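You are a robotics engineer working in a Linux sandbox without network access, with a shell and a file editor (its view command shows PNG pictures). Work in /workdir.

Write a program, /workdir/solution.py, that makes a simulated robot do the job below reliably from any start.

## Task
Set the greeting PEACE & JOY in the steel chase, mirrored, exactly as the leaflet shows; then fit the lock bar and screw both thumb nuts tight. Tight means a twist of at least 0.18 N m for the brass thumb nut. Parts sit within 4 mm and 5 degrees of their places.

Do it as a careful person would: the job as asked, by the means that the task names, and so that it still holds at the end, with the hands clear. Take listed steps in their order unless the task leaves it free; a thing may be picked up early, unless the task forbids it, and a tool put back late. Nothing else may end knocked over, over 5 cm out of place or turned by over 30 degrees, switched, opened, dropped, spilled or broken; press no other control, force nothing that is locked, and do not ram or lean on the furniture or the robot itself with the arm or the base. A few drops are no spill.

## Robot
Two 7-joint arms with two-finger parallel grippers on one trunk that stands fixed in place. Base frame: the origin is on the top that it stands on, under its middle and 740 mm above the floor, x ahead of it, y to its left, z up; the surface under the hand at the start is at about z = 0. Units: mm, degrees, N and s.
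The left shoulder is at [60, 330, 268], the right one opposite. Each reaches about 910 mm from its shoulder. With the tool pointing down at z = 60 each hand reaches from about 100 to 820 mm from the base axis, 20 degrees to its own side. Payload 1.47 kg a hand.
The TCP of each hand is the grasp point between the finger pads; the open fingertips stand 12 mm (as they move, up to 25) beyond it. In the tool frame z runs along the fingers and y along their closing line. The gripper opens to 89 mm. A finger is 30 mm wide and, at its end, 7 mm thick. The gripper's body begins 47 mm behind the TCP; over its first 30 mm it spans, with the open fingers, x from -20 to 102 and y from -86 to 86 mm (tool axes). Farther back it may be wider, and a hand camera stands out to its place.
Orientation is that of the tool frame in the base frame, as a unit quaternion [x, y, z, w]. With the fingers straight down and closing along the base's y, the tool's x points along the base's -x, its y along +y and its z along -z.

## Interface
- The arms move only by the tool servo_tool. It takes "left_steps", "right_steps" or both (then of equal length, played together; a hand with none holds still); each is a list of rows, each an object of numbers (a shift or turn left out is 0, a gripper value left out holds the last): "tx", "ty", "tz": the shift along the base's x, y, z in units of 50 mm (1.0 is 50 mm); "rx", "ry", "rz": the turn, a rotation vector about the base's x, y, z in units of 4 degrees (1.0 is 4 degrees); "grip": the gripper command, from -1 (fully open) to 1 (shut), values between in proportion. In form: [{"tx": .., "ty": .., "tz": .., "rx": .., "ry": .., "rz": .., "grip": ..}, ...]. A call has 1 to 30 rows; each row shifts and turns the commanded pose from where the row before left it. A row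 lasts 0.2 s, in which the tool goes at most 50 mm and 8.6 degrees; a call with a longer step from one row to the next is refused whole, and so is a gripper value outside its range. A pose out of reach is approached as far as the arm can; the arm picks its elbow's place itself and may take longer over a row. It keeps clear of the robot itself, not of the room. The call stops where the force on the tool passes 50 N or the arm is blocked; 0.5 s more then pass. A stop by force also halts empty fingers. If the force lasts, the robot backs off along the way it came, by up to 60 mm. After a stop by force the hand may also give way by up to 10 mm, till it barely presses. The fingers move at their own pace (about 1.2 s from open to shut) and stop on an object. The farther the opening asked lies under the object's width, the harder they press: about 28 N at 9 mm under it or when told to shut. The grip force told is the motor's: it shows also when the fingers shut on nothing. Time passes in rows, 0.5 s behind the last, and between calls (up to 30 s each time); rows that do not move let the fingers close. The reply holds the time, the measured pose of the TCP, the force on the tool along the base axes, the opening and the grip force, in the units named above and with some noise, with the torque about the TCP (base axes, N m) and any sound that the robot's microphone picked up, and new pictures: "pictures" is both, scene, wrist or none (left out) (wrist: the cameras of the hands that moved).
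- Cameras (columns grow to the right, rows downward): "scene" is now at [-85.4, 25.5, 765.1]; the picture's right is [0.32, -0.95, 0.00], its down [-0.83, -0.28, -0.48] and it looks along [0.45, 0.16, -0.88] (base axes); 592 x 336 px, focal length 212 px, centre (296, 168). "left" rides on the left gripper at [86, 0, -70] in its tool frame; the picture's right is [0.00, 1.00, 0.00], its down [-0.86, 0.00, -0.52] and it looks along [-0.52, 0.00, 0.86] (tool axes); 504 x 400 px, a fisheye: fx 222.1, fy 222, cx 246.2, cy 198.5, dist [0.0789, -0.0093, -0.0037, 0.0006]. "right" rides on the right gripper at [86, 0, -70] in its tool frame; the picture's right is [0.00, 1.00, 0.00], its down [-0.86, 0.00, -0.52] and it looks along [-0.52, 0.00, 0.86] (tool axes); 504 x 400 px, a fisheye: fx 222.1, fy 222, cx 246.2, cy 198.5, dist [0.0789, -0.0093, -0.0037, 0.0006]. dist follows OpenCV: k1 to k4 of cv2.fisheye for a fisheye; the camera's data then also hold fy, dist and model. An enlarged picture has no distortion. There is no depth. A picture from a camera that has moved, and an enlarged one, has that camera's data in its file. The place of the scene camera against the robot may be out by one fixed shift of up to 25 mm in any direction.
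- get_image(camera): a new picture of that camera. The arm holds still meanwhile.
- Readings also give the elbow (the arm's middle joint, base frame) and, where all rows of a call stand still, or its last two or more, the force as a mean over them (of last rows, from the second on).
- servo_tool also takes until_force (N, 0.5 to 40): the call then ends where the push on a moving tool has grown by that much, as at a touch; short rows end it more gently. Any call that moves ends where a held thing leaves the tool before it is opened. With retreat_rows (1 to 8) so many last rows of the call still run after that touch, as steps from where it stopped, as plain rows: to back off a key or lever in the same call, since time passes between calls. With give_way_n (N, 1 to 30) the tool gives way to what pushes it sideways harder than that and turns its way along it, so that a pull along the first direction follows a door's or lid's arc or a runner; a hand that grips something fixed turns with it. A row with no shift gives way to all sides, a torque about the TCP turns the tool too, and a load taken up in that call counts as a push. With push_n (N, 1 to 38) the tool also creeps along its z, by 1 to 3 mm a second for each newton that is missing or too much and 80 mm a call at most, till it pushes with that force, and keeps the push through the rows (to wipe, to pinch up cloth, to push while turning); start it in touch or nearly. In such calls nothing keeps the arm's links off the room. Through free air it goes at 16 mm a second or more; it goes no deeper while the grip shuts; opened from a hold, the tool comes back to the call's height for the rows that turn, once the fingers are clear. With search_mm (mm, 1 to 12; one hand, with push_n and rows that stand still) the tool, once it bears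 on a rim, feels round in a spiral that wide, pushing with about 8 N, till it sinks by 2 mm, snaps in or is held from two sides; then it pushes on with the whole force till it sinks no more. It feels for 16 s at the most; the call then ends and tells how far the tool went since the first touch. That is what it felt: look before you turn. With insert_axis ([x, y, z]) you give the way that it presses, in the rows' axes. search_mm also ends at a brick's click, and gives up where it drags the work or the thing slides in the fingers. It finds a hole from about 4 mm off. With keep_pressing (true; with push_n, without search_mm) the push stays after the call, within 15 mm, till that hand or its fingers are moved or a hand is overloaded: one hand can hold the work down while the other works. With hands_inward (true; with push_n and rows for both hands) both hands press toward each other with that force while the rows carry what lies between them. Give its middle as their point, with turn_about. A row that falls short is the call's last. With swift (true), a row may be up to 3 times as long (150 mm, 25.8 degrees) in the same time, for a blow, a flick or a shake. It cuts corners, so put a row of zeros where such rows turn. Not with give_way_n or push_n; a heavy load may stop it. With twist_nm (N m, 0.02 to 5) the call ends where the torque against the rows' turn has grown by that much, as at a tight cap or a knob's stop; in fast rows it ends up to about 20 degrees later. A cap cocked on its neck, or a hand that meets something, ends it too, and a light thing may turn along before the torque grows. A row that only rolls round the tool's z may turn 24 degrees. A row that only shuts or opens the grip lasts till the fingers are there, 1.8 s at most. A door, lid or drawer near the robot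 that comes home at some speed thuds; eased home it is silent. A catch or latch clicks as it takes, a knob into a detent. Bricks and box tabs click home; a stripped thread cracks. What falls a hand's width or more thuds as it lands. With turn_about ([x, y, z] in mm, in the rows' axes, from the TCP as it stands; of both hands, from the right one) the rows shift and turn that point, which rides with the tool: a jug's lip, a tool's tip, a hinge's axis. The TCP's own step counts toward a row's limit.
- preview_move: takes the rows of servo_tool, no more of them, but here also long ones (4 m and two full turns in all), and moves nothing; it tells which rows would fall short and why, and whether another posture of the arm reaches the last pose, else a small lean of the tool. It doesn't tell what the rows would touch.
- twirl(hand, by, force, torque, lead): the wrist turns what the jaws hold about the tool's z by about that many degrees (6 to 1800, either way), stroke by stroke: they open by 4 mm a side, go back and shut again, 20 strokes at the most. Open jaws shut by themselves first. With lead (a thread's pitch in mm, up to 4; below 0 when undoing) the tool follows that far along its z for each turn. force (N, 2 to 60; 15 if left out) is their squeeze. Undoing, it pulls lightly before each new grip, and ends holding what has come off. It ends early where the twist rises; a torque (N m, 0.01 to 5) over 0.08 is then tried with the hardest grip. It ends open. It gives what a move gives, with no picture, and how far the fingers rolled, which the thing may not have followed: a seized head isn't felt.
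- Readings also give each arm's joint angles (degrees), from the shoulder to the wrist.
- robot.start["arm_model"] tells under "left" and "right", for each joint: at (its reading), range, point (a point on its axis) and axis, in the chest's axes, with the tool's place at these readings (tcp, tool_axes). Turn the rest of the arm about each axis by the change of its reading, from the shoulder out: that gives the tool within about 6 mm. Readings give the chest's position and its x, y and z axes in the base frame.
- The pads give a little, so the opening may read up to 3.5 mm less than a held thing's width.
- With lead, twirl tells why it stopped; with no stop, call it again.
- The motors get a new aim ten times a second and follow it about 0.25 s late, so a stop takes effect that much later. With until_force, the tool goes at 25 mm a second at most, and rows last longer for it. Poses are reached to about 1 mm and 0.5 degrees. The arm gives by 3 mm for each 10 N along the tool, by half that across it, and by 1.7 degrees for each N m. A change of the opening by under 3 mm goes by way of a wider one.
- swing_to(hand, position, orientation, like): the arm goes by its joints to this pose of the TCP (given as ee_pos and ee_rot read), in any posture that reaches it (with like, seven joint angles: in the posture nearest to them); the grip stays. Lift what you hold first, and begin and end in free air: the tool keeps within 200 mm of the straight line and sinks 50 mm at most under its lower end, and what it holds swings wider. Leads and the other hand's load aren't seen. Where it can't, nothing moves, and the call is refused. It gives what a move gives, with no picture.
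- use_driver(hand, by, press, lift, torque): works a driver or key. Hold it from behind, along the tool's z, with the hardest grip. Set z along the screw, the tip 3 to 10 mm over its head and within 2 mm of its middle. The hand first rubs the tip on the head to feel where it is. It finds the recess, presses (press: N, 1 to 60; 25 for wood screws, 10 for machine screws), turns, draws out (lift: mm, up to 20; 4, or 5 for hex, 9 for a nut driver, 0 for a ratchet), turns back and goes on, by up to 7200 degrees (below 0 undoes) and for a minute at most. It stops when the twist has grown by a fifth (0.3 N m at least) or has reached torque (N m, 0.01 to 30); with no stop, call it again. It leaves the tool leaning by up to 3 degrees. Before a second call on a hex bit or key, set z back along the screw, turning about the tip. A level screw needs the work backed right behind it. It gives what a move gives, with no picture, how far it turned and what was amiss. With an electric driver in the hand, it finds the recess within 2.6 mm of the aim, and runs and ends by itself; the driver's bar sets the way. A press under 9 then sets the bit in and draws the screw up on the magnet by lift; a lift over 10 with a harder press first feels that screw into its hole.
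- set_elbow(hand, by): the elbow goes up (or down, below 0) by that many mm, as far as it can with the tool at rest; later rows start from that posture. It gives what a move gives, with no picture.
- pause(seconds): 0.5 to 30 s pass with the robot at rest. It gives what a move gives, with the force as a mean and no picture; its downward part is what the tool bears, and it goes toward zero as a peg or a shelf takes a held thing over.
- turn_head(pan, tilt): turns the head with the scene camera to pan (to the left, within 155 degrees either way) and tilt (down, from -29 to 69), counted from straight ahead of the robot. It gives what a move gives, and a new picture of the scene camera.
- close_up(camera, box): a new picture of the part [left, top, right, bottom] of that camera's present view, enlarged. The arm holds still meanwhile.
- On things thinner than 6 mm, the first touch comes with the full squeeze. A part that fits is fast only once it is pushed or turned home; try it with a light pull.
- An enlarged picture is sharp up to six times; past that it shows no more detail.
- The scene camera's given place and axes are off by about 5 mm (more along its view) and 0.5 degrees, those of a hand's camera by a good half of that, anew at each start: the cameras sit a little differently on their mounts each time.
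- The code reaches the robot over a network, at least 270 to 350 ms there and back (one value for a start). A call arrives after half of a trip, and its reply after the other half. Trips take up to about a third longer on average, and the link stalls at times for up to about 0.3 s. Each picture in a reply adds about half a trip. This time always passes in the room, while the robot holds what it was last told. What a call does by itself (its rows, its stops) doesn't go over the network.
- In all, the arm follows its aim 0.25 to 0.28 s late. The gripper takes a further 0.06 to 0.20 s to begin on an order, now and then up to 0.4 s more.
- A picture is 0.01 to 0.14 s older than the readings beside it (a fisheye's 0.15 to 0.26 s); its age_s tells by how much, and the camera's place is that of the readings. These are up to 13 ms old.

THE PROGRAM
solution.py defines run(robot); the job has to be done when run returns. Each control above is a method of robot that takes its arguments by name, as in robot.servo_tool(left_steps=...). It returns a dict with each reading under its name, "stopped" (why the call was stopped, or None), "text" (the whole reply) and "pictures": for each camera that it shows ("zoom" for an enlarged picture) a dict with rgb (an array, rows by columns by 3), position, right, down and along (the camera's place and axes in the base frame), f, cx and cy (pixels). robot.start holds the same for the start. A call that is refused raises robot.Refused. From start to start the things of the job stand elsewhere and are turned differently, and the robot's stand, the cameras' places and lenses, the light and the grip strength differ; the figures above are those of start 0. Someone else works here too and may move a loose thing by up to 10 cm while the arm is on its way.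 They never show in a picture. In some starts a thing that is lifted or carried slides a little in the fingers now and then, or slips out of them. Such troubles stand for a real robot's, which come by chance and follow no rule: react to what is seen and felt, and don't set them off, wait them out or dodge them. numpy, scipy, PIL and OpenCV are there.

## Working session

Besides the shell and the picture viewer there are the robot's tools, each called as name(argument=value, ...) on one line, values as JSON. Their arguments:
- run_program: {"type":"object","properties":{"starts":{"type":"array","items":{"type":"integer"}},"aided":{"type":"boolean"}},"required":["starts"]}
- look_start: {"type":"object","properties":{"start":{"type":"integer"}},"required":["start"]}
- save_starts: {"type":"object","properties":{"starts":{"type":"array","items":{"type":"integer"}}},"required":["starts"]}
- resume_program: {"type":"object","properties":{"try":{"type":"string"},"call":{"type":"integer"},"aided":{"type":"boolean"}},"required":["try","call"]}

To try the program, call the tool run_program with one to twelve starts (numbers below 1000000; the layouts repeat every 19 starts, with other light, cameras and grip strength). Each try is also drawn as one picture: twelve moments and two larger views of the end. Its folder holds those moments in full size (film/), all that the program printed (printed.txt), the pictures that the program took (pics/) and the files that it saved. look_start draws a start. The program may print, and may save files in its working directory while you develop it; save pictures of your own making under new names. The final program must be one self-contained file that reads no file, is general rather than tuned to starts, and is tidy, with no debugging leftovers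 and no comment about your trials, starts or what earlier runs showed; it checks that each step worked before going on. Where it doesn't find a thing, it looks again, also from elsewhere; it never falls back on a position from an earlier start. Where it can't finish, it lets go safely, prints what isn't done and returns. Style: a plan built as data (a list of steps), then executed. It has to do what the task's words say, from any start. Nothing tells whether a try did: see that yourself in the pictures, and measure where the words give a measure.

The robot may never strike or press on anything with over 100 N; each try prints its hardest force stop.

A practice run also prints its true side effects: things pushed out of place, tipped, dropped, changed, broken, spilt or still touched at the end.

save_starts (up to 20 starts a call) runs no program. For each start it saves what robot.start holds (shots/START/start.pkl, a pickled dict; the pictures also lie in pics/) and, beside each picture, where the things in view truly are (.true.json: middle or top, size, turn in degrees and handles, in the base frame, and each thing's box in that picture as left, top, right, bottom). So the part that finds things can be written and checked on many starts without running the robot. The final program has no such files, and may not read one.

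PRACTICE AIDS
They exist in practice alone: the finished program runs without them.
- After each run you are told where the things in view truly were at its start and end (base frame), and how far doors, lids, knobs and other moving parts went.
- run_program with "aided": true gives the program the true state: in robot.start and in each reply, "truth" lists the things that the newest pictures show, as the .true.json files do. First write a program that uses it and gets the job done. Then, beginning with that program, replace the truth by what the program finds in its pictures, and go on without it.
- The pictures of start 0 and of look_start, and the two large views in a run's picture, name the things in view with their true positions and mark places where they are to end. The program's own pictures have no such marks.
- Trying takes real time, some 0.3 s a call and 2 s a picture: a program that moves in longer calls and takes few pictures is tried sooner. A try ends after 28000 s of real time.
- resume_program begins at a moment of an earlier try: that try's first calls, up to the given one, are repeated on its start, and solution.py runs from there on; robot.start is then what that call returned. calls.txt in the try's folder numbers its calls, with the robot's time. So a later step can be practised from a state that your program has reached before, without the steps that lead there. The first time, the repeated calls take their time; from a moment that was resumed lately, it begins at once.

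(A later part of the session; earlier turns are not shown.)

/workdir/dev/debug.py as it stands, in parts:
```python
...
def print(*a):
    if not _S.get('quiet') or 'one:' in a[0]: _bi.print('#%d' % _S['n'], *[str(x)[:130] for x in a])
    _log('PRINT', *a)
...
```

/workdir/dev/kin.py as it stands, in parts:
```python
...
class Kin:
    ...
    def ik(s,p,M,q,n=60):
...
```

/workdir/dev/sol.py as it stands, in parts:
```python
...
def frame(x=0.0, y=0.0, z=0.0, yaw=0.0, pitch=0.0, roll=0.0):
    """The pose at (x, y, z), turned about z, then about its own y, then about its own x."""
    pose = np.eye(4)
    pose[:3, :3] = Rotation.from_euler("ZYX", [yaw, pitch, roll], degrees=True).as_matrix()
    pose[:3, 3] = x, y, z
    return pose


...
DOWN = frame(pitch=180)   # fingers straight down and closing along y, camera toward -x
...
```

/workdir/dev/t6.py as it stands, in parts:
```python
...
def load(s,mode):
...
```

```bash
cd /workdir/dev/src; cat 60_bench.py 70_handling.py
```

```text
# ---------------------------------------------------------------------------------------------
# The bench: what lies where, and how the hands get about on it
# ---------------------------------------------------------------------------------------------

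TABLE = ((20, -200), (620, 720))
CARRY, HOVER = 43.0, 90.0
LOOKING_OPENING = 49.0
TABLE_TOP = Box(frame(), (-2000, -2000, -500), (2000, 2000, 0))

# Places from which the hands look over the table, as x, y, yaw and pitch; one list for each round.
STATION_Z = 230.0
STATIONS = (
    {"right": ((410, 160, 0, -8), (410, -20, 0, -8), (300, 20, -90, 0), (190, -10, -179, 0),
               (170, 150, -179, -8)),
     "left": ((410, 350, -5, -8), (410, 500, 0, -8), (330, 330, -90, 0), (300, 490, -90, 15),
              (280, 320, -180, 0), (180, 520, -180, -8))},
    {"right": ((380, 90, -90, 0), (380, -60, -120, 0), (220, -50, -90, 0), (200, 90, 100, 0),
               (330, 170, 130, 0)),
     "left": ((420, 280, -40, -8), (420, 450, -30, -8), (380, 520, 90, -8), (210, 510, 90, -8),
              (290, 420, -150, -8))},
)
RESTS = {"left": frame(300, 495, 230, -145) @ DOWN, "right": frame(300, -270, 270, -165) @ DOWN}


class Bench:
    def __init__(self, robot):
        self.robot = robot
        readings = dict(robot.start)
        self.hands = [Hand(robot, side, readings) for side in ("right", "left")]
        self.chase = self.leaflet = None
        self.loose = []           # parts not yet fitted
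        self.lost = []            # parts as they were last known, before they fell or were moved
        self.lines = [[], []]     # blocks in the chase
        self.bar = None           # once on the studs
        self.nuts = {}            # by the y of their studs
        self.checked = set()      # what has been found in order
        self.span = (-50.0, 510.0)

    # What lies where

    def furniture(self):
        """Boxes for the unknown ground on both sides of the kit and for the leaflet on its easel."""
        boxes = [Box(frame(), (-500, self.span[1] + 115, -10), (1000, 2000, 1000)),
                 Box(frame(), (-500, -2000, -10), (1000, self.span[0] - 80, 140))]
        if self.leaflet is not None:
            half = LEAFLET_WIDTH / 2 + 8
            sheet = self.leaflet @ frame(pitch=-LEAFLET_SLOPE)
            boxes.append(Box(sheet, (-100, -half, -130), (LEAFLET_LENGTH, half, 3)))
        return boxes

    def places(self):
        """The fitted parts, each with its final place in the chase."""
        places = {block: frame(home_x(line, index), LINE_Y[line], BED_Z)
                  for line, blocks in enumerate(self.lines) for index, block in enumerate(blocks)}
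        if self.bar:
            places[self.bar] = frame(STUD_X, 0, BED_Z)
        return places | {nut: frame(STUD_X, y, BAR_TOP) for y, nut in self.nuts.items()}

    def fitted(self):
        return list(self.places())

    def missing(self):
        kit = Counter([*LINES[0], *LINES[1], "bar", "nut", "nut"])
        return list((kit - Counter(part.kind for part in self.loose + self.fitted())).elements())

    def obstacles(self, but=None):
        parts = [self.chase, *self.fitted(), *self.loose]
        return self.furniture() + [box for part in parts if part and part is not but
                                   for box in part.boxes()]

    def in_chase(self, part):
        return inverse(self.chase.pose) @ part.pose

    def put_chase(self, pose):
        """Enter a new pose of the chase, and with it of all that is fitted in it."""
        for part in self.fitted():
            part.pose = pose @ self.in_chase(part)
        self.chase = Part("chase", pose)

    def sits(self, part, place):
        """Whether a part is well within the tolerance of a place in the chase."""
        error = inverse(place) @ self.in_chase(part)
        turn = wrapped(yaw_of(error), part.shape.period) if part.shape.period else 0
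        return np.linalg.norm(error[:3, 3]) < 2.5 and abs(turn) < 3.5 and lean_of(error) < 5

    def enter(self, part):
        """Record a part that has been seen: as fitted if it sits where it is due, else as loose."""
        x, y, z = self.in_chase(part)[:3, 3]
        line = int(y < 0)
        blocks, index = self.lines[line], len(self.lines[line])
        if LINES[line][index:index + 1] == (part.kind,):
            short = np.clip(x - home_x(line, index), 0, leeway(line, index))
            if self.sits(part, frame(home_x(line, index) + short, LINE_Y[line], BED_Z)):
                for earlier, block in enumerate(blocks):
                    pushed = min(self.in_chase(block)[0, 3], home_x(line, earlier) + short)
                    block.pose = self.chase.pose @ frame(pushed, LINE_Y[line], BED_Z)
                blocks.append(part)
        elif part.kind == "bar" and self.sits(part, frame(STUD_X, 0, BED_Z)):
            self.bar = part
        elif part.kind == "nut" and self.bar:
            if self.sits(part, frame(STUD_X, STUD_Y[line], np.clip(z, BAR_TOP, THREAD_Z))):
                self.nuts[STUD_Y[line]] = part
        if part not in self.fitted():
            self.loose.append(part)
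            self.span = min(self.span[0], part.middle[1]), max(self.span[1], part.middle[1])

    def lose(self, part):
        """Record that a part is not where it was; in a line, nor are those behind it trusted."""
        gone = [part]
        for blocks in self.lines:
            if part in blocks:
                gone, blocks[:] = blocks[blocks.index(part):], blocks[:blocks.index(part)]
        self.loose = [other for other in self.loose if other is not part]
        self.bar = None if self.bar is part else self.bar
        self.checked -= {y for y, nut in self.nuts.items() if nut is part}
        self.nuts = {y: nut for y, nut in self.nuts.items() if nut is not part}
        self.lost += gone

    # Getting about

    def strain(self, hand, pose):
        """How near a pose is to the limits of an arm's reach; above 1 it is out of reach."""
        radius = hand.wrist_radius(pose)
        other = min(np.linalg.norm(pose[:2, 3] - arm.base) for arm in self.hands if arm is not hand)
        return max(205 / radius, radius / 690, 160 / other, abs(hand.polar(pose)[3]) / 168)

    def routes(self, hand, start, end):
        """Polar corners of clear ways between two poses, the plainest first."""
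        boxes = self.obstacles()
        room = min(clearance([start, end], hand.opening, boxes, hand.load) - 0.5, 2.0)
        tightest = min(hand.wrist_radius(start), hand.wrist_radius(end), 215) - 3
        first, last = hand.polar(start), hand.polar(end)
        for rise, radius, turn in product((0, 40, 130), (None, 380, 290, 230), range(3)):
            out, back = first.copy(), last.copy()
            if radius:
                out[0] = back[0] = radius
            if rise:
                out[2] = back[2] = max(first[2], last[2]) + rise - 39
            turned = ([], [np.r_[out[:3], last[3:]]], [np.r_[back[:3], first[3:]]])[turn]
            corners = [first, out, *turned, back, last]
            poses = [start, *hand.arc(corners)]
            if (min(map(hand.wrist_radius, poses)) > tightest
                    and clearance(poses, hand.opening, boxes, hand.load) > room):
                yield corners

    def go(self, hand, end):
        """Take a hand to a pose by a clear way within its reach; False if there is none."""
        for corners in islice(self.routes(hand, hand.pose, end), 10):
            if hand.reaches([*hand.arc(corners, 0.3), end]):
                poses = np.array(hand.arc(corners) or [end])
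                for stretch in np.array_split(poses, np.ceil(len(poses) / 8)):
                    hand.move(*stretch)
                    hand.raise_elbow()
                return True
        return False

    def travel(self, hand, end):
        if not self.go(hand, end):
            raise Setback(f"the {hand.side} hand has no clear way to where it is needed")

    def is_resting(self, hand):
        return np.linalg.norm(hand.pose[:3, 3] - RESTS[hand.side][:3, 3]) < 15

    def make_way(self, hand=None):
        """Send all hands but this one to their rests."""
        for other in self.hands:
            if other is not hand and not self.is_resting(other):
                other.draw_back()
                self.travel(other, RESTS[other.side])

    def viewpoints(self, point, height):
        """Bring a hand to where its camera looks down on a point, each time from another side."""
        boxes, used = self.obstacles(), []
        options = [(hand, frame(*point[:2], height + back, yaw) @ frame(-back) @ DOWN, back)
                   for hand, yaw, back in product(self.hands, range(0, 360, 20), (0, 50, 100))]
        options = [(hand, pose, back) for hand, pose, back in options
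                   if self.strain(hand, pose) < 0.93 and clearance([pose], LOOKING_OPENING, boxes) > 0]

        def trouble(option):
            hand, pose, back = option
            return 3 * back + abs(hand.polar(pose) - hand.polar(hand.pose))[3] + 350 * self.is_resting(hand)

        while options:
            options.sort(key=trouble)
            hand, pose, _ = options.pop(0)
            if all(np.linalg.norm(turn_between(pose, other)) > 75 for other in used):
                self.make_way(hand)
                hand.draw_back()
                hand.grip(LOOKING_OPENING)
                if self.go(hand, pose):
                    used.append(pose)
                    yield hand

    # Finding things

    def tour(self, stations):
        """Pictures of the table from each station, and of each hand's fingers."""
        table, fingers = {}, {}
        for hand in self.hands:
            self.make_way(hand)
            hand.grip(LOOKING_OPENING)
            table[hand] = []
            for x, y, yaw, pitch in stations[hand.side]:
                self.travel(hand, frame(x, y, STATION_Z, yaw, pitch) @ DOWN)
                table[hand].append(hand.look(WIDE_BOX))
                if self.chase is None and hand not in fingers:
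                    hand.mount[:] = 0
                    view = hand.look(FINGER_BOX)
                    if calibrate(view):
                        fingers[hand] = view
        return table, fingers

    def survey(self, stations):
        """Look the whole table over and enter the chase and the parts that stand on the table."""
        table, fingers = self.tour(stations)
        views = sum(table.values(), [])
        chase = next(find_by_outline(views, "chase", TABLE, 0.5), None)
        if chase is None:
            return views
        for hand, view in fingers.items():
            calibrate(view, table[hand], chase.pose)
        self.put_chase(fit(views, chase.shape, chase.pose)[0])
        self.checked.add("chase")
        leaflet = find_leaflet(views, ((380, -250), (640, 700)))
        self.leaflet = self.leaflet if leaflet is None else leaflet
        for part in list(self.loose):
            if not self.sees(views, part):
                self.lose(part)
        for part in find_parts(views, TABLE, self.obstacles()[2:]):
            self.recognise(part)
        return views

    def recognise(self, part):
        """Enter a part that has turned up; of its like poses it takes the one that it had."""
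        known = [lost for lost in self.lost if lost.kind == part.kind]
        if known:
            self.lost.remove(known[0])
        beside_chase = self.chase.pose @ frame(yaw=90 if part.kind == "bar" else 0)
        part.align_with(known[0].pose if known else beside_chase)
        self.enter(part)

    def seek(self, kind, point):
        """Look for a part round a point, however it may lie."""
        hand = next(self.viewpoints(point, STATION_Z), None)
        area = point[:2] - 170, point[:2] + 170
        standing = find_parts([hand.look(WIDE_BOX)], area, self.obstacles()[2:]) if hand else []
        part = next((part for part in standing if part.kind == kind), None)
        point = part.middle if part else point
        views = [hand.look_at(point, 115) for hand in islice(self.viewpoints(point, 135), 3)]
        if part and self.sees(views, part, least=0.7):
            return self.recognise(part)
        for other in self.loose:
            if np.linalg.norm(other.middle - point) < 80:
                self.sees(views, other)
        boxes = [box for box in self.obstacles()[2:] if box.distance(point) < 150]
        pose = find_fallen(views, kind, point, 22, boxes) if len(views) > 1 else None
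        if pose is not None:
            self.recognise(Part(kind, pose))

    def forme(self):
        """The shape of the chase together with the glyphs that stand in it."""
        edges = [self.chase.shape.edges]
        for block in (*self.lines[0], *self.lines[1]):
            edges.append(block.shape.edges[block.shape.edges[:, 2] >= BLOCK_HEIGHT])
            edges[-1][:, :3] += self.in_chase(block)[:3, 3]
        return replace(self.chase.shape, edges=np.vstack(edges))

    def track_chase(self, view, hiders=()):
        """Correct the chase's pose; False if it is not where it was."""
        hiders = [*hiders, *(box.at(frame(z=-1)) for box in self.obstacles(self.chase))]
        for shape in [self.forme()] if "lines" in self.checked else [self.chase.shape, self.forme()]:
            pose, agreement = fit([view], shape, self.chase.pose, hiders=hiders)
            if agreement > AGREED:
                self.put_chase(pose)
                return True
        return False

    def sees(self, views, part, freedoms=LEVEL, least=AGREED):
        """Whether a part is about where it is known to be; if so its pose is corrected."""
        pose, agreement = fit(views, part.shape, part.pose, freedoms, hiders=self.obstacles(part)[2:])
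        if agreement > least:
            part.pose = pose
        return agreement > least


# ---------------------------------------------------------------------------------------------
# Handling: choosing a hand and a grip, picking up and putting down
# ---------------------------------------------------------------------------------------------

STEEPEST_LEAN = 63.0


@dataclass(eq=False)
class Grip:
    pose: np.ndarray   # of the tool in the part's frame
    width: float
    play: float = 9.0
    awkwardness: float = 0.0

    @property
    def opening(self):
        return self.width + self.play


def fitting_grips(kind):
    """Grips from straight above with which a part can be put into the chase.

    The fingers stay above the rails and behind the face with which a block meets its neighbour.
    """
    if kind == "bar":
        width, back, tips, yaws = BAR_SIZE[0], 0.0, 2.0, (90, 270)
    elif kind == "nut":
        width, back, tips, yaws = NUT_SIZE[0], 0.0, 14.5, range(0, 360, 30)
    else:
        width, back, tips, yaws = BLOCK_LENGTH, 18 - WIDTHS[kind] / 2, 11.0, (0, 180)
    return [Grip(frame(back, 0, tips + fingertip(width), yaw) @ DOWN, width) for yaw in yaws]


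def fetching_grips(bench, part, stance):
    """For each lean of the hand, its best grip to take a part as it lies and stand it in a stance."""
    shape, grips = part.shape, []
    boxes = [TABLE_TOP, *(box for box in bench.obstacles(part) if box.distance(part.middle) < 140)]
    backs = (0, 4, -4, 8, -8) + ((12, -12, 16, -16) if shape.period else ())
    offsets = np.array(list(product(backs, [0], np.arange(6, -6.1, -1.5))))
    pinches = np.array([frame(*offset) for offset in offsets])
    weakness = abs(offsets[:, 0]) / 15 + (offsets[:, 2] - 6) ** 2 / 100
    for square, pitch in product(SQUARE_TURNS, (0, 15, -15, 30, -30, 45)):
        turn, across = square @ frame(pitch=pitch), abs(square[:3, 1]).round()
        width = across @ shape.size
        leans = [lean_of(pose @ turn @ DOWN) for pose in (part.pose, stance)]
        if width > 60 or max(leans) > STEEPEST_LEAN:
            continue
        centre = np.where(across, shape.middle, shape.core)
        tools = frame(*centre) @ turn @ pinches @ frame(z=-fingertip(width))
        shut = np.minimum(clearances(stance @ tools, width, [TABLE_TOP]),
                          clearances(part.pose @ tools, width, boxes))
        for play in (9.0, 5.0) if shut.max() > 0.3 else ():
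            room = np.min([shut, *(clearances(backed(part.pose @ tools, by), width + play, boxes)
                                   for by in (0, 15))], axis=0)
            costs = np.where(room > 0.3, weakness + np.maximum(2.5 - room, 0) / 2, np.inf)
            if costs.min() < np.inf:
                awkwardness = sum(leans) / 40 + costs.min() + (9 - play) / 4
                grips.append(Grip(tools[costs.argmin()], width, play, awkwardness))
                break
    return grips


def effort(bench, hand, part, grip, poses):
    """How hard it is for a hand to come down to a part's poses; infinite if it cannot."""
    tools = [pose @ grip.pose for pose in poses]
    worst = max(bench.strain(hand, tool) for tool in tools)
    if worst > 1:
        return np.inf
    approach = [backed(tools[0], by) for by in (0, 15, 45, HOVER)]
    room = clearance(approach, grip.opening, bench.obstacles(part))
    return worst + max(4 - room, 0) / 10 if room > -0.1 else np.inf


def choose(bench, parts, grips, ways):
    """One of the parts, a hand, a grip and the first way (poses for the part) they can manage."""
    holds = [(effort(bench, hand, part, grip, [part.pose]) + grip.awkwardness, part, hand, grip)
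             for part, hand, grip in product(parts, bench.hands, grips)]
    for cost, part, hand, grip in sorted(holds, key=lambda hold: hold[0]):
        if cost == np.inf:
            break
        grasp = part.pose @ grip.pose
        lifted = shifted(grasp, (0, 0, CARRY))
        for way in islice((way for way in ways if effort(bench, hand, part, grip, way) < np.inf), 12):
            bench.make_way(hand)
            there = next(bench.routes(hand, hand.pose, backed(grasp, HOVER)), None)
            picking = there and [*hand.arc(there, 0.2), grasp, lifted]
            if not (picking and hand.reaches(picking)):
                break
            tools = [pose @ grip.pose for pose in way]
            onward = next(bench.routes(hand, lifted, shifted(tools[0], (0, 0, CARRY))), None)
            if onward and hand.reaches([*picking, *hand.arc(onward, 0.2), *tools]):
                return part, hand, grip, way
    return None


def confirm(bench, hand, part, freedoms=LEVEL):
    """Make sure that a part is where it is thought to be, and measure its pose."""
    if not bench.sees([hand.look_at(part.middle, 40 + max(part.shape.size) / 2)], part, freedoms):
        bench.lose(part)
        raise Setback(f"the {part.kind} is not where it should be")


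def reach_for(bench, hand, part, grip):
    """Bring the open fingers round a part."""
    bench.travel(hand, backed(part.pose @ grip.pose, HOVER))
    hand.grip(grip.opening)
    confirm(bench, hand, part)
    grasp = part.pose @ grip.pose
    hand.move(backed(grasp, 26), stride=25)
    hand.settle(backed(grasp, 24), within=0.8)
    touched = hand.feel(grasp, stride=4)
    if touched and transform(inverse(grasp), hand.pose[:3, 3])[2] < -2:
        bench.lose(part)
        raise Setback(f"the fingers met something beside the {part.kind}")
    confirm(bench, hand, part)


def pick(bench, hand, part, grip):
    reach_for(bench, hand, part, grip)
    hand.grip(0)
    if abs(hand.opening - grip.width + 1) > 3.5:
        hand.grip(max(grip.opening, hand.opening + 6))
        bench.lose(part)
        raise Setback(f"the {part.kind} is not squarely between the fingers")
    bench.loose.remove(part)
    hand.load, hand.load_width = Part(part.kind, inverse(hand.pose) @ part.pose), hand.opening
    lifted = shifted(hand.pose, (0, 0, CARRY))
    if not part.stands_on_table and hand.feel(shifted(hand.pose, (0, 0, 25)), force=10, stride=3):
        bench.lose(release(hand))
        raise Setback(f"the {part.kind} is caught on something")
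    hand.move(lifted, stride=15)


def release(hand):
    """Let go of the load; returns the part as it was held."""
    part, hand.load = Part(hand.load.kind, hand.pose @ hand.load.pose), None
    hand.grip(hand.load_width + 9)
    return part


def leave(bench, hand, rest, freedoms=LEVEL):
    """Let go of the load at or over a resting pose, draw back, and record where it has stayed."""
    part = release(hand)
    part.pose = shifted(rest, (*(part.pose - rest)[:2, 3], 0))
    hand.draw_back()
    confirm(bench, hand, part, freedoms)
    bench.enter(part)
    return part


def measure_load(hand, view):
    """Correct the pose of the load in the fingers; False if it is not seen there."""
    pose, agreement = fit_held(view, hand.load)
    if agreement > AGREED:
        hand.load.pose = pose
    return agreement > AGREED


def put_down(bench, hand, pose):
    """Stand the load on the table; False if there is no way to that pose."""
    if not bench.go(hand, shifted(pose, (0, 0, CARRY)) @ inverse(hand.load.pose)):
        return False
    measure_load(hand, hand.look_at(hand.pose[:3, 3], 75))
    if not hand.feel(shifted(pose, (0, 0, 5)) @ inverse(hand.load.pose), stride=5):
        hand.feel(shifted(pose, (0, 0, -1)) @ inverse(hand.load.pose), stride=1)
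    leave(bench, hand, pose)
    return True


def stances(part):
    """The poses in which a part can rest on the table at the origin, upright first."""
    poses = [face @ frame(*-part.shape.middle) for face in FACES_DOWN]
    return [shifted(pose, (0, 0, -Part(part.kind, pose).corners()[:, 2].min())) for pose in poses]


def free_poses(bench, part, stance):
    """Poses for a part in a stance on the table with room round it, the handiest first."""
    points = np.array(list(product(np.arange(140, 460, 15.0), np.arange(*bench.span, 15.0), [5.0])))
    room = np.min([box.distance(points) for box in bench.obstacles(part)], axis=0)
    room -= np.hypot(*part.shape.size[:2]) / 2
    order = np.argsort(np.linalg.norm(points - part.middle, axis=1) - 15 * np.minimum(room, 25))
    yaw, spots = turn_between(stance, part.pose)[2], []
    for point in points[order][room[order] > 8]:
        if all(np.linalg.norm(point - spot) > 35 for spot in spots):
            spots.append(point)
    return [frame(x, y, 0, yaw + turn) @ stance
            for x, y, _ in spots for turn in (0, 60, -60, 120, -120, 180)]


def move_aside(bench, part, stance, suits=None):
    """Stand a part in a free place that suits; False if neither hand can."""
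    ways = [[pose] for pose in islice(filter(suits or np.any, free_poses(bench, part, stance)), 60)]
    choice = choose(bench, [part], fetching_grips(bench, part, stance), ways)
    if not choice:
        return False
    _, hand, grip, (pose,) = choice
    pick(bench, hand, part, grip)
    if not put_down(bench, hand, pose):
        raise Setback(f"there is no clear way to put the {part.kind} down")
    return True


def bring(bench, kind, ways_in_chase):
    """Take up a part and hold it over the chase; returns the hand and the way it can go on."""
    grips = fitting_grips(kind)
    ways = [[bench.chase.pose @ pose for pose in way] for way in ways_in_chase]

    def suits(pose):
        return any(bench.strain(hand, pose @ grip.pose) < 0.9
                   and effort(bench, hand, parts[0], grip, [pose]) < 0.95
                   and effort(bench, hand, parts[0], grip, ways[-1]) < np.inf
                   for hand in bench.hands for grip in grips)

    for moves_left in (2, 1, 0):
        parts = [part for part in bench.loose if part.kind == kind]
        choice = choose(bench, parts, grips, ways)
        if choice:
            break
        if not (moves_left and any(move_aside(bench, part, frame(), suits) for part in parts)):
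            raise Setback(f"neither hand can bring the {kind} to its place")
    part, hand, grip, way = choice
    way = [inverse(bench.chase.pose) @ pose for pose in way]
    pick(bench, hand, part, grip)
    above = bench.chase.pose @ shifted(way[0], (0, 0, CARRY - way[0][2, 3]))
    bench.travel(hand, above @ grip.pose)
    view = hand.look_at(above[:3, 3], 85)
    if not measure_load(hand, view):
        raise Setback(f"the {kind} has shifted in the fingers")
    if not bench.track_chase(view, Part(kind, view.tool @ hand.load.pose).boxes()):
        bench.checked.discard("chase")
        raise Setback("the chase is not where it was")
    tools = [bench.chase.pose @ pose @ inverse(hand.load.pose) for pose in way]
    if lean_of(tools[0] @ DOWN) > 6 or clearance(tools[:1], grip.width, bench.obstacles()) < -1.5:
        raise Setback(f"the {kind} has slid too far in the fingers")
    return hand, tools


def empty_hand(bench, hand):
    """Put down what a hand still holds, or record that it has lost it."""
    if hand.opening < hand.load_width - 5:
        return bench.lose(release(hand))
    part = Part(hand.load.kind, hand.pose @ hand.load.pose)
    hand.move(shifted(hand.pose, (0, 0, max(CARRY - part.corners()[:, 2].min(), 0))), stride=10)
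    grip = Grip(inverse(hand.load.pose), hand.opening)
    stance = max(stances(part), key=lambda pose: pose[2, :3] @ part.pose[2, :3])
    poses = (pose for pose in free_poses(bench, part, stance)
             if effort(bench, hand, part, grip, [pose]) < 0.95)
    if not any(put_down(bench, hand, pose) for pose in islice(poses, 8)):
        raise Setback(f"there is no room to put the {part.kind} down")
```

```bash
cd /workdir/dev; cat src/80_job.py; cat debug.py x2.py vw.py ed.py q.py
```

```text
# ---------------------------------------------------------------------------------------------
# The job
# ---------------------------------------------------------------------------------------------

NUT_TORQUE, THREAD_PITCH = 0.3, 1.0
SETBACKS_PER_STEP, MOST_ACTIONS = 6, 200


def empty_hands(bench):
    for hand in bench.hands:
        if hand.load:
            empty_hand(bench, hand)
        hand.draw_back()


def find_things(bench):
    """Look for lost parts where they were last; failing that, look the whole table over."""
    def all_found():
        return "chase" in bench.checked and not bench.missing()

    for part in list(bench.lost) if "chase" in bench.checked else ():
        if part.kind in bench.missing():
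            bench.seek(part.kind, np.r_[part.middle[:2], 15])
    for stations in STATIONS:
        if not all_found():
            views = bench.survey(stations)
    if "chase" in bench.checked and bench.missing():
        for spot in find_warm_spots(views, TABLE, bench.obstacles()):
            for kind in set(bench.missing()):
                bench.seek(kind, spot)
    if not all_found():
        raise Setback("not found: " + ", ".join(bench.missing() if "chase" in bench.checked else ["chase"]))
    bench.lost = []


def fallen_parts(bench):
    return [part for part in bench.loose if not part.stands_on_table]


def stand_up_fallen(bench):
    """Bring a fallen part onto the table upright, or failing that one turn nearer to upright."""
    for part in sorted(fallen_parts(bench), key=lambda part: -part.middle[2]):
        if any(move_aside(bench, part, stance) for stance in stances(part)):
            return
    raise Setback("neither hand can get at it")


def insert(hand, seat, rim):
    """Lower the load to a seat that lies rim below a narrow mouth, feeling for the mouth if need be."""
    def to_go():
        return hand.pose[2, 3] - seat[2, 3]

    def lower(force):
        hand.feel(shifted(hand.pose, (0, 0, -to_go())), force, stride=1.2)

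    above = shifted(seat, (0, 0, rim + 3))
    hand.move(above, stride=10)
    hand.settle(above, within=0.35)
    if hand.feel(seat, stride=1.2) and to_go() > 1:
        lower(force=8)
    for width in (3, 5):
        if to_go() > 2.5:
            hand.servo([{}] * 3, push_n=6, search_mm=width)
            hand.check_load()
            hand.move(shifted(hand.pose, (0, 0, 2)), stride=2)
            lower(force=3)
    if to_go() > 2.5:
        raise Setback(f"the {hand.load.kind} does not go in")


def leave_in_chase(bench, hand, height, freedoms=UPRIGHT):
    part = leave(bench, hand, bench.chase.pose @ frame(z=height), freedoms)
    if part in bench.loose:
        raise Setback(f"the {part.kind} does not sit in its place")


def set_block(bench, line, index):
    """Lower a block into its channel behind the others and slide them all toward the wall.

    Where the hand cannot reach that far it only makes room for the next block, which pushes on.
    """
    kind, blocks = LINES[line][index], bench.lines[line]
    home, spare = home_x(line, index), leeway(line, index)
    short = bench.in_chase(blocks[-1])[0, 3] - home_x(line, index - 1) if blocks else 0
    ways = [[frame(home + x, LINE_Y[line], BED_Z + 0.5) for x in (max(stop, short) + 3.5, stop)]
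            for stop in np.linspace(0, spare, int(np.ceil(spare / 15)) + 1)]
    hand, (entry, stop) = bring(bench, kind, ways)
    insert(hand, entry, RAIL_Z - BED_Z - 0.5)
    along = bench.chase.pose[:3, 0]
    for force in (5, 6, 7):
        to_go = (hand.pose[:3, 3] - stop[:3, 3]) @ along
        if to_go > 0.7 or force == 5:
            hand.feel(shifted(hand.pose, -(to_go + 0.7) * along), force, stride=2)
    leave_in_chase(bench, hand, BED_Z, LEVEL)


def fit_bar(bench):
    """Thread the bar on the studs as far as the fingers can follow it; it slides down the rest."""
    hand, (seat,) = bring(bench, "bar", [[frame(STUD_X, 0, STUD_Z - 5)]])
    insert(hand, seat, 5)
    leave_in_chase(bench, hand, BED_Z)


def start_nut(bench, stud_y):
    ways = [[frame(STUD_X, stud_y, THREAD_Z, yaw)] for yaw in range(0, 360, 90)]
    hand, (seat,) = bring(bench, "nut", ways)
    insert(hand, seat, STUD_Z - THREAD_Z)
    hand.servo([{}] * 3, push_n=5)
    leave_in_chase(bench, hand, THREAD_Z)


def tighten_nut(bench, stud_y):
    """Turn a nut down onto the bar till it takes the torque, centring on it anew for each bout."""
    nut = bench.nuts[stud_y]
    choice = choose(bench, [nut], fitting_grips("nut"), [[nut.pose]])
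    if not choice:
        raise Setback("neither hand can get at the nut")
    _, hand, grip, _ = choice
    reach_for(bench, hand, nut, grip)
    for _ in range(6):
        height = max(nut.pose[2, 3], BAR_TOP + 2) + grip.pose[2, 3]
        hand.settle(frame(*nut.pose[:2, 3], height, yaw_of(hand.pose @ DOWN)) @ DOWN, within=0.6)
        reply = hand.call(bench.robot.twirl, hand=hand.side, by=1800, torque=NUT_TORQUE, lead=THREAD_PITCH)
        confirm(bench, hand, nut, UPRIGHT)
        if "torque asked for" in (reply["stopped"] or "") and nut.pose[2, 3] < BAR_TOP + 1.2:
            hand.draw_back()
            return bench.checked.add(stud_y)
    raise Setback("the nut does not get tight on the bar")


def proof(bench, name):
    """Check that every fitted part sits in its place, from other sides too if there is doubt."""
    doubtful = bench.places()
    for hand in islice(bench.viewpoints(bench.chase.middle, STATION_Z - 20), 3):
        view = hand.look_at(bench.chase.middle, 150)
        if not bench.track_chase(view):
            bench.checked.discard("chase")
            raise Setback("the chase is not where it was")
        for part, place in list(doubtful.items()):
            part.pose = bench.chase.pose @ place
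            if bench.sees([view], part) and bench.sits(part, place):
                del doubtful[part]
        if not doubtful:
            return bench.checked.add(name)
    for part in doubtful:
        if part not in bench.lost:
            bench.lose(part)
    raise Setback("out of place: " + ", ".join(part.kind for part in doubtful))


@dataclass(frozen=True)
class Step:
    title: str
    action: Callable     # works on the step, or raises Setback
    is_done: Callable


def build_plan():
    """The steps in their order. The first three come due again whenever something goes wrong."""
    def checked(what):
        return lambda bench: what in bench.checked

    def block_step(line, index):
        return Step(f"set {LINES[line][index]} as block {index + 1} of line {line + 1}",
                    lambda bench: set_block(bench, line, index),
                    lambda bench: len(bench.lines[line]) > index)

    def nut_steps(name, y):
        return [Step(f"put the {name} thumb nut on its stud", lambda bench: start_nut(bench, y),
                     lambda bench: y in bench.nuts),
                Step(f"screw the {name} thumb nut tight", lambda bench: tighten_nut(bench, y), checked(y))]

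    return [
        Step("have the hands empty and up", empty_hands,
             lambda bench: not any(hand.load or hand.is_low for hand in bench.hands)),
        Step("find the chase and all parts", find_things,
             lambda bench: "chase" in bench.checked and not bench.missing()),
        Step("stand up what has fallen", stand_up_fallen, lambda bench: not fallen_parts(bench)),
        *(block_step(line, index) for line, kinds in enumerate(LINES) for index in range(len(kinds))),
        Step("check both lines", lambda bench: proof(bench, "lines"), checked("lines")),
        Step("fit the lock bar", fit_bar, lambda bench: bench.bar is not None),
        *nut_steps("upper", STUD_Y[0]),
        *nut_steps("lower", STUD_Y[1]),
        Step("check the locked forme", lambda bench: proof(bench, "forme"), checked("forme")),
        Step("take the hands clear", Bench.make_way, lambda bench: all(map(bench.is_resting, bench.hands))),
    ]


def carry_out(bench, step):
    """Work on a step; False after a setback."""
    try:
        step.action(bench)
        return True
    except (Setback, bench.robot.Refused) as setback:
        print(f"{step.title}: {setback}")
        return False


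def let_go(bench):
    """Lower any load till it rests on something, open the fingers and take the hands clear."""
    for hand in bench.hands:
        if hand.load:
            hand.load = None
            hand.feel(shifted(hand.pose, (0, 0, -hand.pose[2, 3])), stride=4)
            hand.grip(hand.opening + 9)
    bench.make_way()


def run(robot):
    bench, plan, setbacks = Bench(robot), build_plan(), Counter()
    for _ in range(MOST_ACTIONS):
        step = next((step for step in plan if not step.is_done(bench)), None)
        if step is None:
            print("Done: the greeting is set and locked.")
            return
        setbacks[step] += not carry_out(bench, step)
        if setbacks[step] >= SETBACKS_PER_STEP:
            break
    carry_out(bench, plan[0])
    carry_out(bench, Step("let go", let_go, None))
    print("Not done:", "; ".join(step.title for step in plan if not step.is_done(bench)))


# ==== development logging ====
import pickle as _pk, builtins as _bi, time as _tm, traceback as _tb
np.set_printoptions(suppress=True, linewidth=200, precision=1)
_S = {'f': None, 'views': [], 'n': 0, 'bench': None, 't0': _tm.time()}
import warnings as _w; _w.simplefilter('ignore', UserWarning)
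def _log(*a):
    if _S['f']: _bi.print(*a, file=_S['f'], flush=True)
def _p(T, tool=False):
    e = Rotation.from_matrix((T @ DOWN if tool else T)[:3, :3]).as_euler('ZYX', degrees=True)
    return '(%.1f %.1f %.1f|%.1f %.1f %.1f)' % (*T[:3, 3], *e)
def print(*a):
    if not _S.get('quiet') or 'one:' in a[0]: _bi.print('#%d' % _S['n'], *[str(x)[:130] for x in a])
    _log('PRINT', *a)
class _Rob:
    def __init__(s, r): s.r = r; s.start = r.start; s.Refused = r.Refused
    def __getattr__(s, name):
        def f(**k):
            if _S['n'] > _S.get('cap', 1600) or _tm.time() - _S['t0'] > _S.get('secs', 1200): raise SystemExit('capped')
            try: rep = getattr(s.r, name)(**k)
            except s.Refused as e:
                _S['n'] += 1; _log('#%d' % _S['n'], name, 'REFUSED', e); raise
            _S['n'] += 1
            h = k.get('hand') or k.get('camera') or ('left' if 'left_steps' in k else 'right')
            extra = [l for l in rep['text'].split('\n') if not l.startswith(('left_', 'right_', 'time', 'chest', 'head pan', 'left joints', 'right joints'))]
            opts = {a: (len(b) if a.endswith('steps') else b) for a, b in k.items() if a not in ('box', 'hand', 'camera')}
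            if name == 'close_up':
                _S['truth'] = rep.get('truth'); return rep
            if name == 'preview_move':
                if 'fall short' in rep['text']: _log('#%d' % _S['n'], '  preview', opts, ' '.join(extra)[:260])
                return rep
            if h + '_ee_pos' in rep:
                T = frame(*rep[h + '_ee_pos']); T[:3, :3] = Rotation.from_quat(rep[h + '_ee_rot']).as_matrix()
                b = _S['bench']; hd = [x for x in b.hands if x.side == h][0]
                rel = 'load ' + _p(inverse(b.chase.pose) @ T @ hd.load.pose) if hd.load else ''
                who = [fr.name for fr in _tb.extract_stack()[:-1] if fr.name not in ('call', 'servo', 'w')][-2:]
                _log('#%d' % _S['n'], 't%.0f' % rep['time'], h[0].upper(), '.'.join(who), list(opts.values()), _p(T, True), rel, 'w', rep[h + '_gripper_width'], 'F', rep[h + '_ft_force'],
                     'J3 %.0f' % rep[h + '_joint angles'][2], 'EY %.0f' % rep[h + '_elbow'][1], 'STOP ' + str(rep['stopped']).split('; the commanded')[0].replace('the force on the tool changed by as much as was asked','touch') if rep['stopped'] else '', ' | '.join(e for e in extra if str(rep['stopped']) not in e))
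            return rep
        return f
_look = Hand.look
def _look2(self, box):
    v = _look(self, box); v.n = _S['n']
    _S['views'].append(dict(n=v.n, truth=_S.get('truth'), side=self.side, tool=v.tool, opening=v.opening, f=v.focal, c=v.centre, mount=v.mount, load=self.load and (self.load.kind, self.load.pose.copy()),
        chase=_S['bench'].chase and _S['bench'].chase.pose, fitted=[(p.kind, p.pose) for p in _S['bench'].fitted()], loose=[(p.kind, p.pose) for p in _S['bench'].loose],
        jpg=cv2.imencode('.jpg', v.rgb.astype(np.uint8), [cv2.IMWRITE_JPEG_QUALITY, 97, cv2.IMWRITE_JPEG_SAMPLING_FACTOR, cv2.IMWRITE_JPEG_SAMPLING_FACTOR_444])[1]))
    return v
Hand.look = _look2
_fit = fit
def fit(views, shape, pose, *a, **k):
    r = _fit(views, shape, pose, *a, **k)
    who = _tb.extract_stack()[-2].name
    if _S['f'] and views and not who.startswith(('find_', '<', 'best_fit')):
        _log('   v%d' % views[0].n, who, [n for n, s in SHAPES.items() if s is shape], _p(r[0]), 'd', _p(inverse(pose) @ r[0]), 'a %.2f' % r[1],
             'in chase ' + _p(inverse(_S['bench'].chase.pose) @ r[0]) if _S['bench'].chase and r[0][2, 3] > 5 else '')
    return r
_fit_held = fit_held
def fit_held(view, load):
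    r = _fit_held(view, load)
    _log('   v%d' % view.n, 'fit_held', load.kind, 'd', _p(inverse(load.pose) @ r[0]), 'a %.2f' % r[1])
    return r
_find_fallen = find_fallen
def find_fallen(views, kind, point, spread, boxes):
    r = _find_fallen(views, kind, point, spread, boxes)
    _S['views'][-1]['fallen'] = dict(ns=[v.n for v in views], kind=kind, point=point, boxes=[(b.pose, b.low, b.high) for b in boxes], result=r)
    _log('   FALLEN', [v.n for v in views], kind, point, r is not None and (_p(r), 'lean %.0f' % lean_of(r), 'in chase', _p(inverse(_S['bench'].chase.pose) @ r)))
    return r
_carry_out = carry_out
def carry_out(bench, step):
    _S['bench'] = bench; _log('==', step.title, 'cpu %.0f' % _tm.process_time())
    return _carry_out(bench, step)
_run = run
def run(robot):
    _S['f'] = open('out.txt', 'w')
    try: _run(_Rob(robot))
    except SystemExit: _bi.print('capped')
    finally: _pk.dump(_S['views'], open('views.pkl', 'wb'))

# inject drops while carrying
_S['quiet'] = True
_rng = np.random.default_rng()
_bring, _pick, _servo = bring, pick, Hand.servo
_D = dict(due=None, last=None)
def bring(bench, kind, ways):
    key = (kind, len(bench.fitted()))
    _D['arm'] = _D['last'] != key; _D['last'] = key
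    try: return _bring(bench, kind, ways)
    finally: _D['arm'] = False; _D['due'] = None
def pick(bench, hand, part, grip):
    _pick(bench, hand, part, grip)
    if _D.get('arm'): _D['due'] = True; _D['arm'] = False
def _servo2(self, rows, **k):
    if _D['due'] and self.load and not k and (len(rows) < 6 or _rng.random() < 0.75):
        _D['due'] = None
        cut = int(len(rows) * _rng.random() ** 0.6)
        g = float(1 - 2 * (self.load_width + 3) / FULL_OPENING)
        rows = [dict(r) for r in rows[:cut + 1]]
        rows[max(0, cut - _rng.integers(4))]['grip'] = g
        _servo(self, rows + [{}, {}])
        _log('INJECTED DROP', self.load.kind)
        self.readings[f"{self.side}_gripper_width"] = 0.0
        return 'the held thing left the tool'
    return _servo(self, rows, **k)
Hand.servo = _servo2
import sol,pickle,glob
from sol import *
np.set_printoptions(suppress=True,linewidth=200,precision=2)
_C={}
def allv(run):
    if run not in _C: _C[run]=pickle.load(open(glob.glob(f'/workdir/runs/{run}')[0]+'/views.pkl','rb'))
    return _C[run]
def mk(d):
    v=View(dict(rgb=cv2.imdecode(d['jpg'],1),f=d['f'],cx=d['c'][0],cy=d['c'][1]),d['tool'],d['opening'],d['mount']); v.d=d; v.n=d['n']; return v
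def V(run,n): return mk([d for d in allv(run) if d['n']==n][0])
def P(T,tool=False):
    e=Rotation.from_matrix((T@DOWN if tool else T)[:3,:3]).as_euler('ZYX',degrees=True); return '(%.1f %.1f %.1f|%.1f %.1f %.1f)'%(*T[:3,3],*e)
def draw(v,items=(),size=600,hiders=(),crop=False):
    z=size/504; c0=np.array([252.,252.])
    ms=[(Match(v,SHAPES[k],q,1.2,[*v.fingers,*hiders]),q) for k,q in items]
    if crop and ms:
        px=v.project(Part(*items[0]).corners()); c0=(px.min(0)+px.max(0))/2; z=size/(np.ptp(px,axis=0).max()*1.5)
    im=cv2.warpAffine(v.rgb[...,::-1],np.array([[z,0,size/2-z*c0[0]],[0,z,size/2-z*c0[1]]]),(size,size),flags=cv2.INTER_CUBIC).clip(0,255).astype(np.uint8)
    for m,q in ms:
        if len(m.points):
            for u,hh in zip(v.project(transform(q,m.points)),m.hits(q)): cv2.circle(im,tuple(((u-c0)*z+size/2).round().astype(int).tolist()),1,(0,int(255*hh),int(255*(1-hh))),-1)
    return im
def show(ims,cols=3,out='/workdir/dev/a.png'):
    ims=list(ims)
    while len(ims)%cols and len(ims)>cols: ims.append(np.zeros_like(ims[0]))
    cv2.imwrite(out,np.vstack([np.hstack(ims[i:i+cols]) for i in range(0,len(ims),cols)]))
import warnings; warnings.simplefilter('ignore')
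NAMES={'star':'red star','tree':'green tree','spacer':'grey spacer','&':'ampersand','bar':'alloy','nut':'brass'}
def tru(d,kind,pt):
    c=[t for t in d['truth'] if t['name'].startswith(NAMES.get(kind,'letter '+kind.lower()+' '))]
    c=[t for t in c if all(k!=kind or np.linalg.norm(Part(k,p).middle-t['centre'])>8 for k,p in d['fitted']+d['loose'])]
    return min(c,key=lambda t:np.linalg.norm(t['centre']-pt)) if c else None
def falls(pat):
    for r in sorted(glob.glob('/workdir/runs/'+pat)):
        run=r.split('/')[-1]
        for d in allv(run):
            if 'fallen' in d:
                f=d['fallen']; yield run,d,f,[V(run,n) for n in f['ns']],[Box(*b) for b in f['boxes']],tru(d,f['kind'],f['point'])
def crop(v,pt,r,size,items=(),hiders=()):
    c0=v.project(np.array(pt,float)); z=size/(2*r*v.scale(np.array(pt,float)))
    im=cv2.warpAffine(v.rgb[...,::-1],np.array([[z,0,size/2-z*c0[0]],[0,z,size/2-z*c0[1]]]),(size,size),flags=cv2.INTER_CUBIC).clip(0,255).astype(np.uint8)
    for k,q in items:
        if q is None: continue
        m=Match(v,SHAPES[k],q,1.2,[*v.fingers,*hiders])
        if len(m.points):
            for u,hh in zip(v.project(transform(q,m.points)),m.hits(q)): cv2.circle(im,tuple(((u-c0)*z+size/2).round().astype(int).tolist()),1,(0,int(255*hh),int(255*(1-hh))),-1)
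    return im
def sub(f,a,b):
    f='/workdir/dev/'+(f if f.startswith(('debug','x')) else 'src/'+f)
    s=open(f).read(); assert s.count(a)==1,(f,a,s.count(a)); open(f,'w').write(s.replace(a,b))
from vw import *
ims=[]
for i,(run,d,f,vs,boxes,t) in enumerate(falls('012*')):
    r=f['result']
    a=r is not None and fit(vs,SHAPES[f['kind']],r,FREE,hiders=boxes)[1]
    print(i,run,d['n'],f['kind'],t and (t['centre'],t['yaw'],t['tilt']),r is not None and (Part(f['kind'],r).middle,round(lean_of(r))),'%.2f'%a)
    if i in (0,2,3,7,8,9,11,13): ims+=[crop(v,t['centre'] if t else f['point'],45,240,[(f['kind'],r)],boxes) for v in vs]
show(ims,6)
```

```bash
cd /workdir; ls runs | tail -12; grep -n "blocked" runs/012_start12/out.txt | head -3; n=$(grep -n "blocked" runs/012_start12/out.txt | head -1 | cut -d: -f1); sed -n "$((n-14)),$((n+10))p" runs/012_start12/out.txt | cut -c1-260; cat dev/kin.py; nproc
```

```text
010_start1
010_start4
010_start5
011_start2
011_start3
011_start6
011_start7
011_start8
011_start9
012_start10
012_start11
012_start12
465:#558 t807 L move._servo2 [8] (440.2 344.7 108.8|-161.7 33.1 -0.3)  w 49.3 F [-0.2, -0.2, -0.1] J3 52 EY 259 STOP stopped in row 3 (left hand): the arm was blocked (arm near the robot's body) stops so far: 1
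466:PRINT stand up what has fallen: the left hand did not arrive: stopped in row 3 (left hand): the arm was blocked (arm near the robot's body); the commanded pose is now the measured one
468:#562 t811 L move._servo2 [6] (440.1 344.5 108.8|-162.0 33.1 -0.5)  w 49.3 F [-0.2, 0.6, -0.3] J3 53 EY 259 STOP stopped in row 1 (left hand): the arm was blocked (arm near the robot's body) stops so far: 2
#536 t770 L go.raise_elbow [200] (313.6 378.9 229.9|-100.1 0.1 0.1)  w 49.3 F [0.3, -0.4, 0.9] J3 9 EY 260  left hand out of reach, approached as far as the arm can: row 1
#538 t773 L grip._servo2 [1] (313.6 379.0 230.1|-100.1 0.2 0.1)  w 49.3 F [-0.5, -0.6, 0.3] J3 9 EY 260  
#540 t775 L move._servo2 [3] (316.2 381.3 135.6|-100.2 -0.0 -0.3)  w 49.3 F [-0.8, 0.8, -0.5] J3 11 EY 272  
#542 t776 L grip._servo2 [1] (316.1 380.5 136.1|-100.2 -0.0 -0.2)  w 49.3 F [-0.6, -0.2, -0.5] J3 11 EY 273  
#544 t779 L move._servo2 [6] (315.6 380.1 135.8|-143.6 0.1 -0.2)  w 49.3 F [0.2, 0.2, 0.1] J3 2 EY 301  
#545 t781 L move._servo2 [5] (316.3 379.6 135.6|179.9 -0.2 0.0)  w 49.3 F [0.5, -0.2, 0.4] J3 -6 EY 322  
#547 t782 L grip._servo2 [1] (316.2 379.6 135.4|-179.9 -0.3 -0.1)  w 49.3 F [-0.2, -0.4, -0.9] J3 -6 EY 322  
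#549 t785 L move._servo2 [6] (315.4 378.7 135.3|136.4 0.1 0.1)  w 49.3 F [-0.6, -0.4, 0.4] J3 -15 EY 354  
#550 t787 L move._servo2 [5] (315.3 380.8 134.7|100.1 0.1 0.1)  w 49.3 F [0.2, 0.1, -0.6] J3 -23 EY 378  
#551 t788 L go.raise_elbow [200] (315.2 380.7 134.5|100.2 0.1 0.1)  w 49.3 F [-0.1, 0.2, 0.2] J3 -16 EY 353  left hand out of reach, approached as far as the arm can: row 1
   FALLEN [541, 546, 552] A [315.5 379.6  15. ] ('(269.2 416.5 17.7|11.6 0.5 90.6)', 'lean 91', 'in chase', '(-160.8 2.3 17.7|111.6 0.5 90.6)')
== stand up what has fallen cpu 87
#556 t802 L move._servo2 [8] (436.9 381.0 124.4|136.2 11.9 -0.1)  w 49.3 F [0.6, 0.2, -1.1] J3 -20 EY 350  
#557 t805 L move._servo2 [8] (439.0 347.1 108.9|-165.8 31.7 -0.6)  w 49.3 F [-0.4, 0.8, -0.1] J3 41 EY 276  
#558 t807 L move._servo2 [8] (440.2 344.7 108.8|-161.7 33.1 -0.3)  w 49.3 F [-0.2, -0.2, -0.1] J3 52 EY 259 STOP stopped in row 3 (left hand): the arm was blocked (arm near the robot's body) stops so far: 1
PRINT stand up what has fallen: the left hand did not arrive: stopped in row 3 (left hand): the arm was blocked (arm near the robot's body); the commanded pose is now the measured one
== stand up what has fallen cpu 88
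#562 t811 L move._servo2 [6] (440.1 344.5 108.8|-162.0 33.1 -0.5)  w 49.3 F [-0.2, 0.6, -0.3] J3 53 EY 259 STOP stopped in row 1 (left hand): the arm was blocked (arm near the robot's body) stops so far: 2
PRINT stand up what has fallen: the left hand did not arrive: stopped in row 1 (left hand): the arm was blocked (arm near the robot's body); the commanded pose is now the measured one
== stand up what has fallen cpu 88
#566 t815 L move._servo2 [6] (440.2 344.5 108.9|-161.9 33.2 -0.5)  w 49.3 F [0.5, 0.1, -0.4] J3 53 EY 259 STOP stopped in row 1 (left hand): the arm was blocked (arm near the robot's body) stops so far: 3
PRINT stand up what has fallen: the left hand did not arrive: stopped in row 1 (left hand): the arm was blocked (arm near the robot's body); the commanded pose is now the measured one
== stand up what has fallen cpu 88
#570 t819 L move._servo2 [6] (440.0 344.5 108.6|-161.9 33.0 -0.4)  w 49.3 F [-0.4, -0.2, 0.0] J3 53 EY 259 STOP stopped in row 1 (left hand): the arm was blocked (arm near the robot's body) stops so far: 4
PRINT stand up what has fallen: the left hand did not arrive: stopped in row 1 (left hand): the arm was blocked (arm near the robot's body); the commanded pose is now the measured one
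def rodrigues(axis, angle):
    x, y, z = axis
    k = np.array([[0, -z, y], [z, 0, -x], [-y, x, 0]])
    return np.eye(3) + np.sin(angle) * k + (1 - np.cos(angle)) * (k @ k)
class Kin:
    def __init__(s, start, h):
        m=start['arm_model'][h]; c=np.array(start['chest position'])
        s.at=np.array(m['at']); s.lim=np.array(m['range']); s.pts=np.array(m['point'])+c; s.ax=np.array(m['axis']); s.ax/=np.linalg.norm(s.ax,axis=1)[:,None]
        s.tcp=np.array(m['tcp'])+c; s.R0=R.from_matrix(np.array(m['tool_axes']).T).as_matrix()
    def fk(s,q):
        M=np.eye(3); t=np.zeros(3); P=[];A=[]
        for p,a,d in zip(s.pts,s.ax,np.radians(q-s.at)):
            P.append(M@p+t);A.append(M@a); M=M@rodrigues(a,d); t=P[-1]-M@p
        return M@s.tcp+t,M@s.R0,np.array(P),np.array(A)
    def ik(s,p,M,q,n=60):
        q=np.array(q,float)
        for i in range(n):
            t,Rm,P,A=s.fk(q); e=np.r_[(p-t)/300,R.from_matrix(M@Rm.T).as_rotvec()]
            J=np.vstack([np.cross(A,t-P).T/300,A.T]); Ji=J.T@np.linalg.inv(J@J.T+1e-4*np.eye(6))
            g=np.zeros(7); g[2]=-np.radians(q[2])*.5*(i<n-10)
            d=Ji@e+g-Ji@(J@g); d*=min(1,.3/np.abs(d).max())
            q=np.clip(q+np.degrees(d),s.lim[:,0],s.lim[:,1])
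        return q,np.linalg.norm(e)
2
```

```bash
cd /workdir/dev; cat > q2.py <<'E'
import numpy as np,pickle
from scipy.spatial.transform import Rotation as R
exec(open('kin.py').read())
from sol import frame,DOWN
st=pickle.load(open('/workdir/shots/0/start.pkl','rb'))
k=Kin(st,'left'); np.set_printoptions(suppress=True,precision=0,linewidth=200)
print(k.lim.tolist())
for pitch in (0,20,40,60,-20,-40,-60):
  print('pitch',pitch, (frame(0,0,0,180,pitch)@DOWN)[:3,2].round(2).tolist())
  for z in (30,120,230):
    row=[]
    for r in (200,250,300,380,460,540,620,700):
        T=frame(60+r,330,z,180,pitch)@DOWN
        q,e=k.ik(T[:3,3],T[:3,:3],[-90,0,0,60,0,60-pitch,0])
        row.append('%4.0f/%4.0f'%(q[1],q[5]) if e<1e-3 else '    -    ')
    print(z,' '.join(row))
E
python3 q2.py; grep -c . ../runs/012_start12/calls.txt; sed -n 556,560p ../runs/012_start12/calls.txt | cut -c1-300
```

```text
[[-175.0, 175.0], [-116.0, 118.0], [-175.0, 175.0], [-3.0, 181.0], [-175.0, 175.0], [-95.0, 178.0], [-175.0, 175.0]]
pitch 0 [-0.0, 0.0, -1.0]
30     -      -16/  22   -6/  22    7/  25   18/  31   30/  38   43/  48   62/  63
120  -55/  58  -37/  49  -24/  44   -7/  43    7/  45   20/  50   35/  59   56/  74
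230  -60/  80  -46/  72  -34/  67  -17/  63   -2/  63   13/  67   30/  74     -    
pitch 20 [0.34, -0.0, -0.94]
30     -       -6/  -5   -6/ -12    5/  -8   15/  -1   24/   5     -         -    
120     -         -      -39/  22  -17/  15   -2/  15   11/  19   24/  25   38/  34
230  -88/  75  -70/  60  -53/  49  -32/  39  -15/  36    1/  36   15/  41   31/  48
pitch 40 [0.64, -0.0, -0.77]
30     -         -         -       22/ -52   24/ -41   30/ -31     -         -    
120     -         -      -29/  -4  -12/ -23    1/ -21   12/ -16     -         -    
230     -         -         -      -41/  11  -20/   4   -4/   4   10/   7   23/  13
pitch 60 [0.87, -0.0, -0.5]
30     -         -         -         -         -       45/ -66   49/ -54     -    
120     -         -         -         -       20/ -63   26/ -54   33/ -44     -    
230     -         -         -         -      -11/ -35    2/ -33   14/ -28     -    
pitch -20 [-0.34, 0.0, -0.94]
30  -11/  45   -2/  46    6/  48   18/  53   30/  61   43/  71   64/  87     -    
120  -28/  68  -17/  65   -7/  65    7/  67   21/  73   36/  81   61/ 100     -    
230  -37/  90  -26/  86  -16/  85   -1/  85   15/  89   32/  97     -         -    
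pitch -40 [-0.64, 0.0, -0.77]
30    8/  64   15/  67   22/  71   33/  79   47/  90   70/ 109     -         -    
120   -7/  81    2/  82   10/  85   24/  91   39/ 100   67/ 121     -         -    
230  -17/ 102   -8/ 101    2/ 102   17/ 107   35/ 115     -         -         -    
pitch -60 [-0.87, 0.0, -0.5]
30   26/  82   32/  87   39/  93   51/ 104   73/ 123     -         -         -    
120   12/  96   20/  99   28/ 104   42/ 113   64/ 131     -         -         -    
230    0/ 114    9/ 116   18/ 119   35/ 127     -         -         -         -    
580
556 802.5 s servo_tool
557 805.0 s servo_tool
558 807.2 s servo_tool
559 807.9 s preview_move
560 808.3 s preview_move
```

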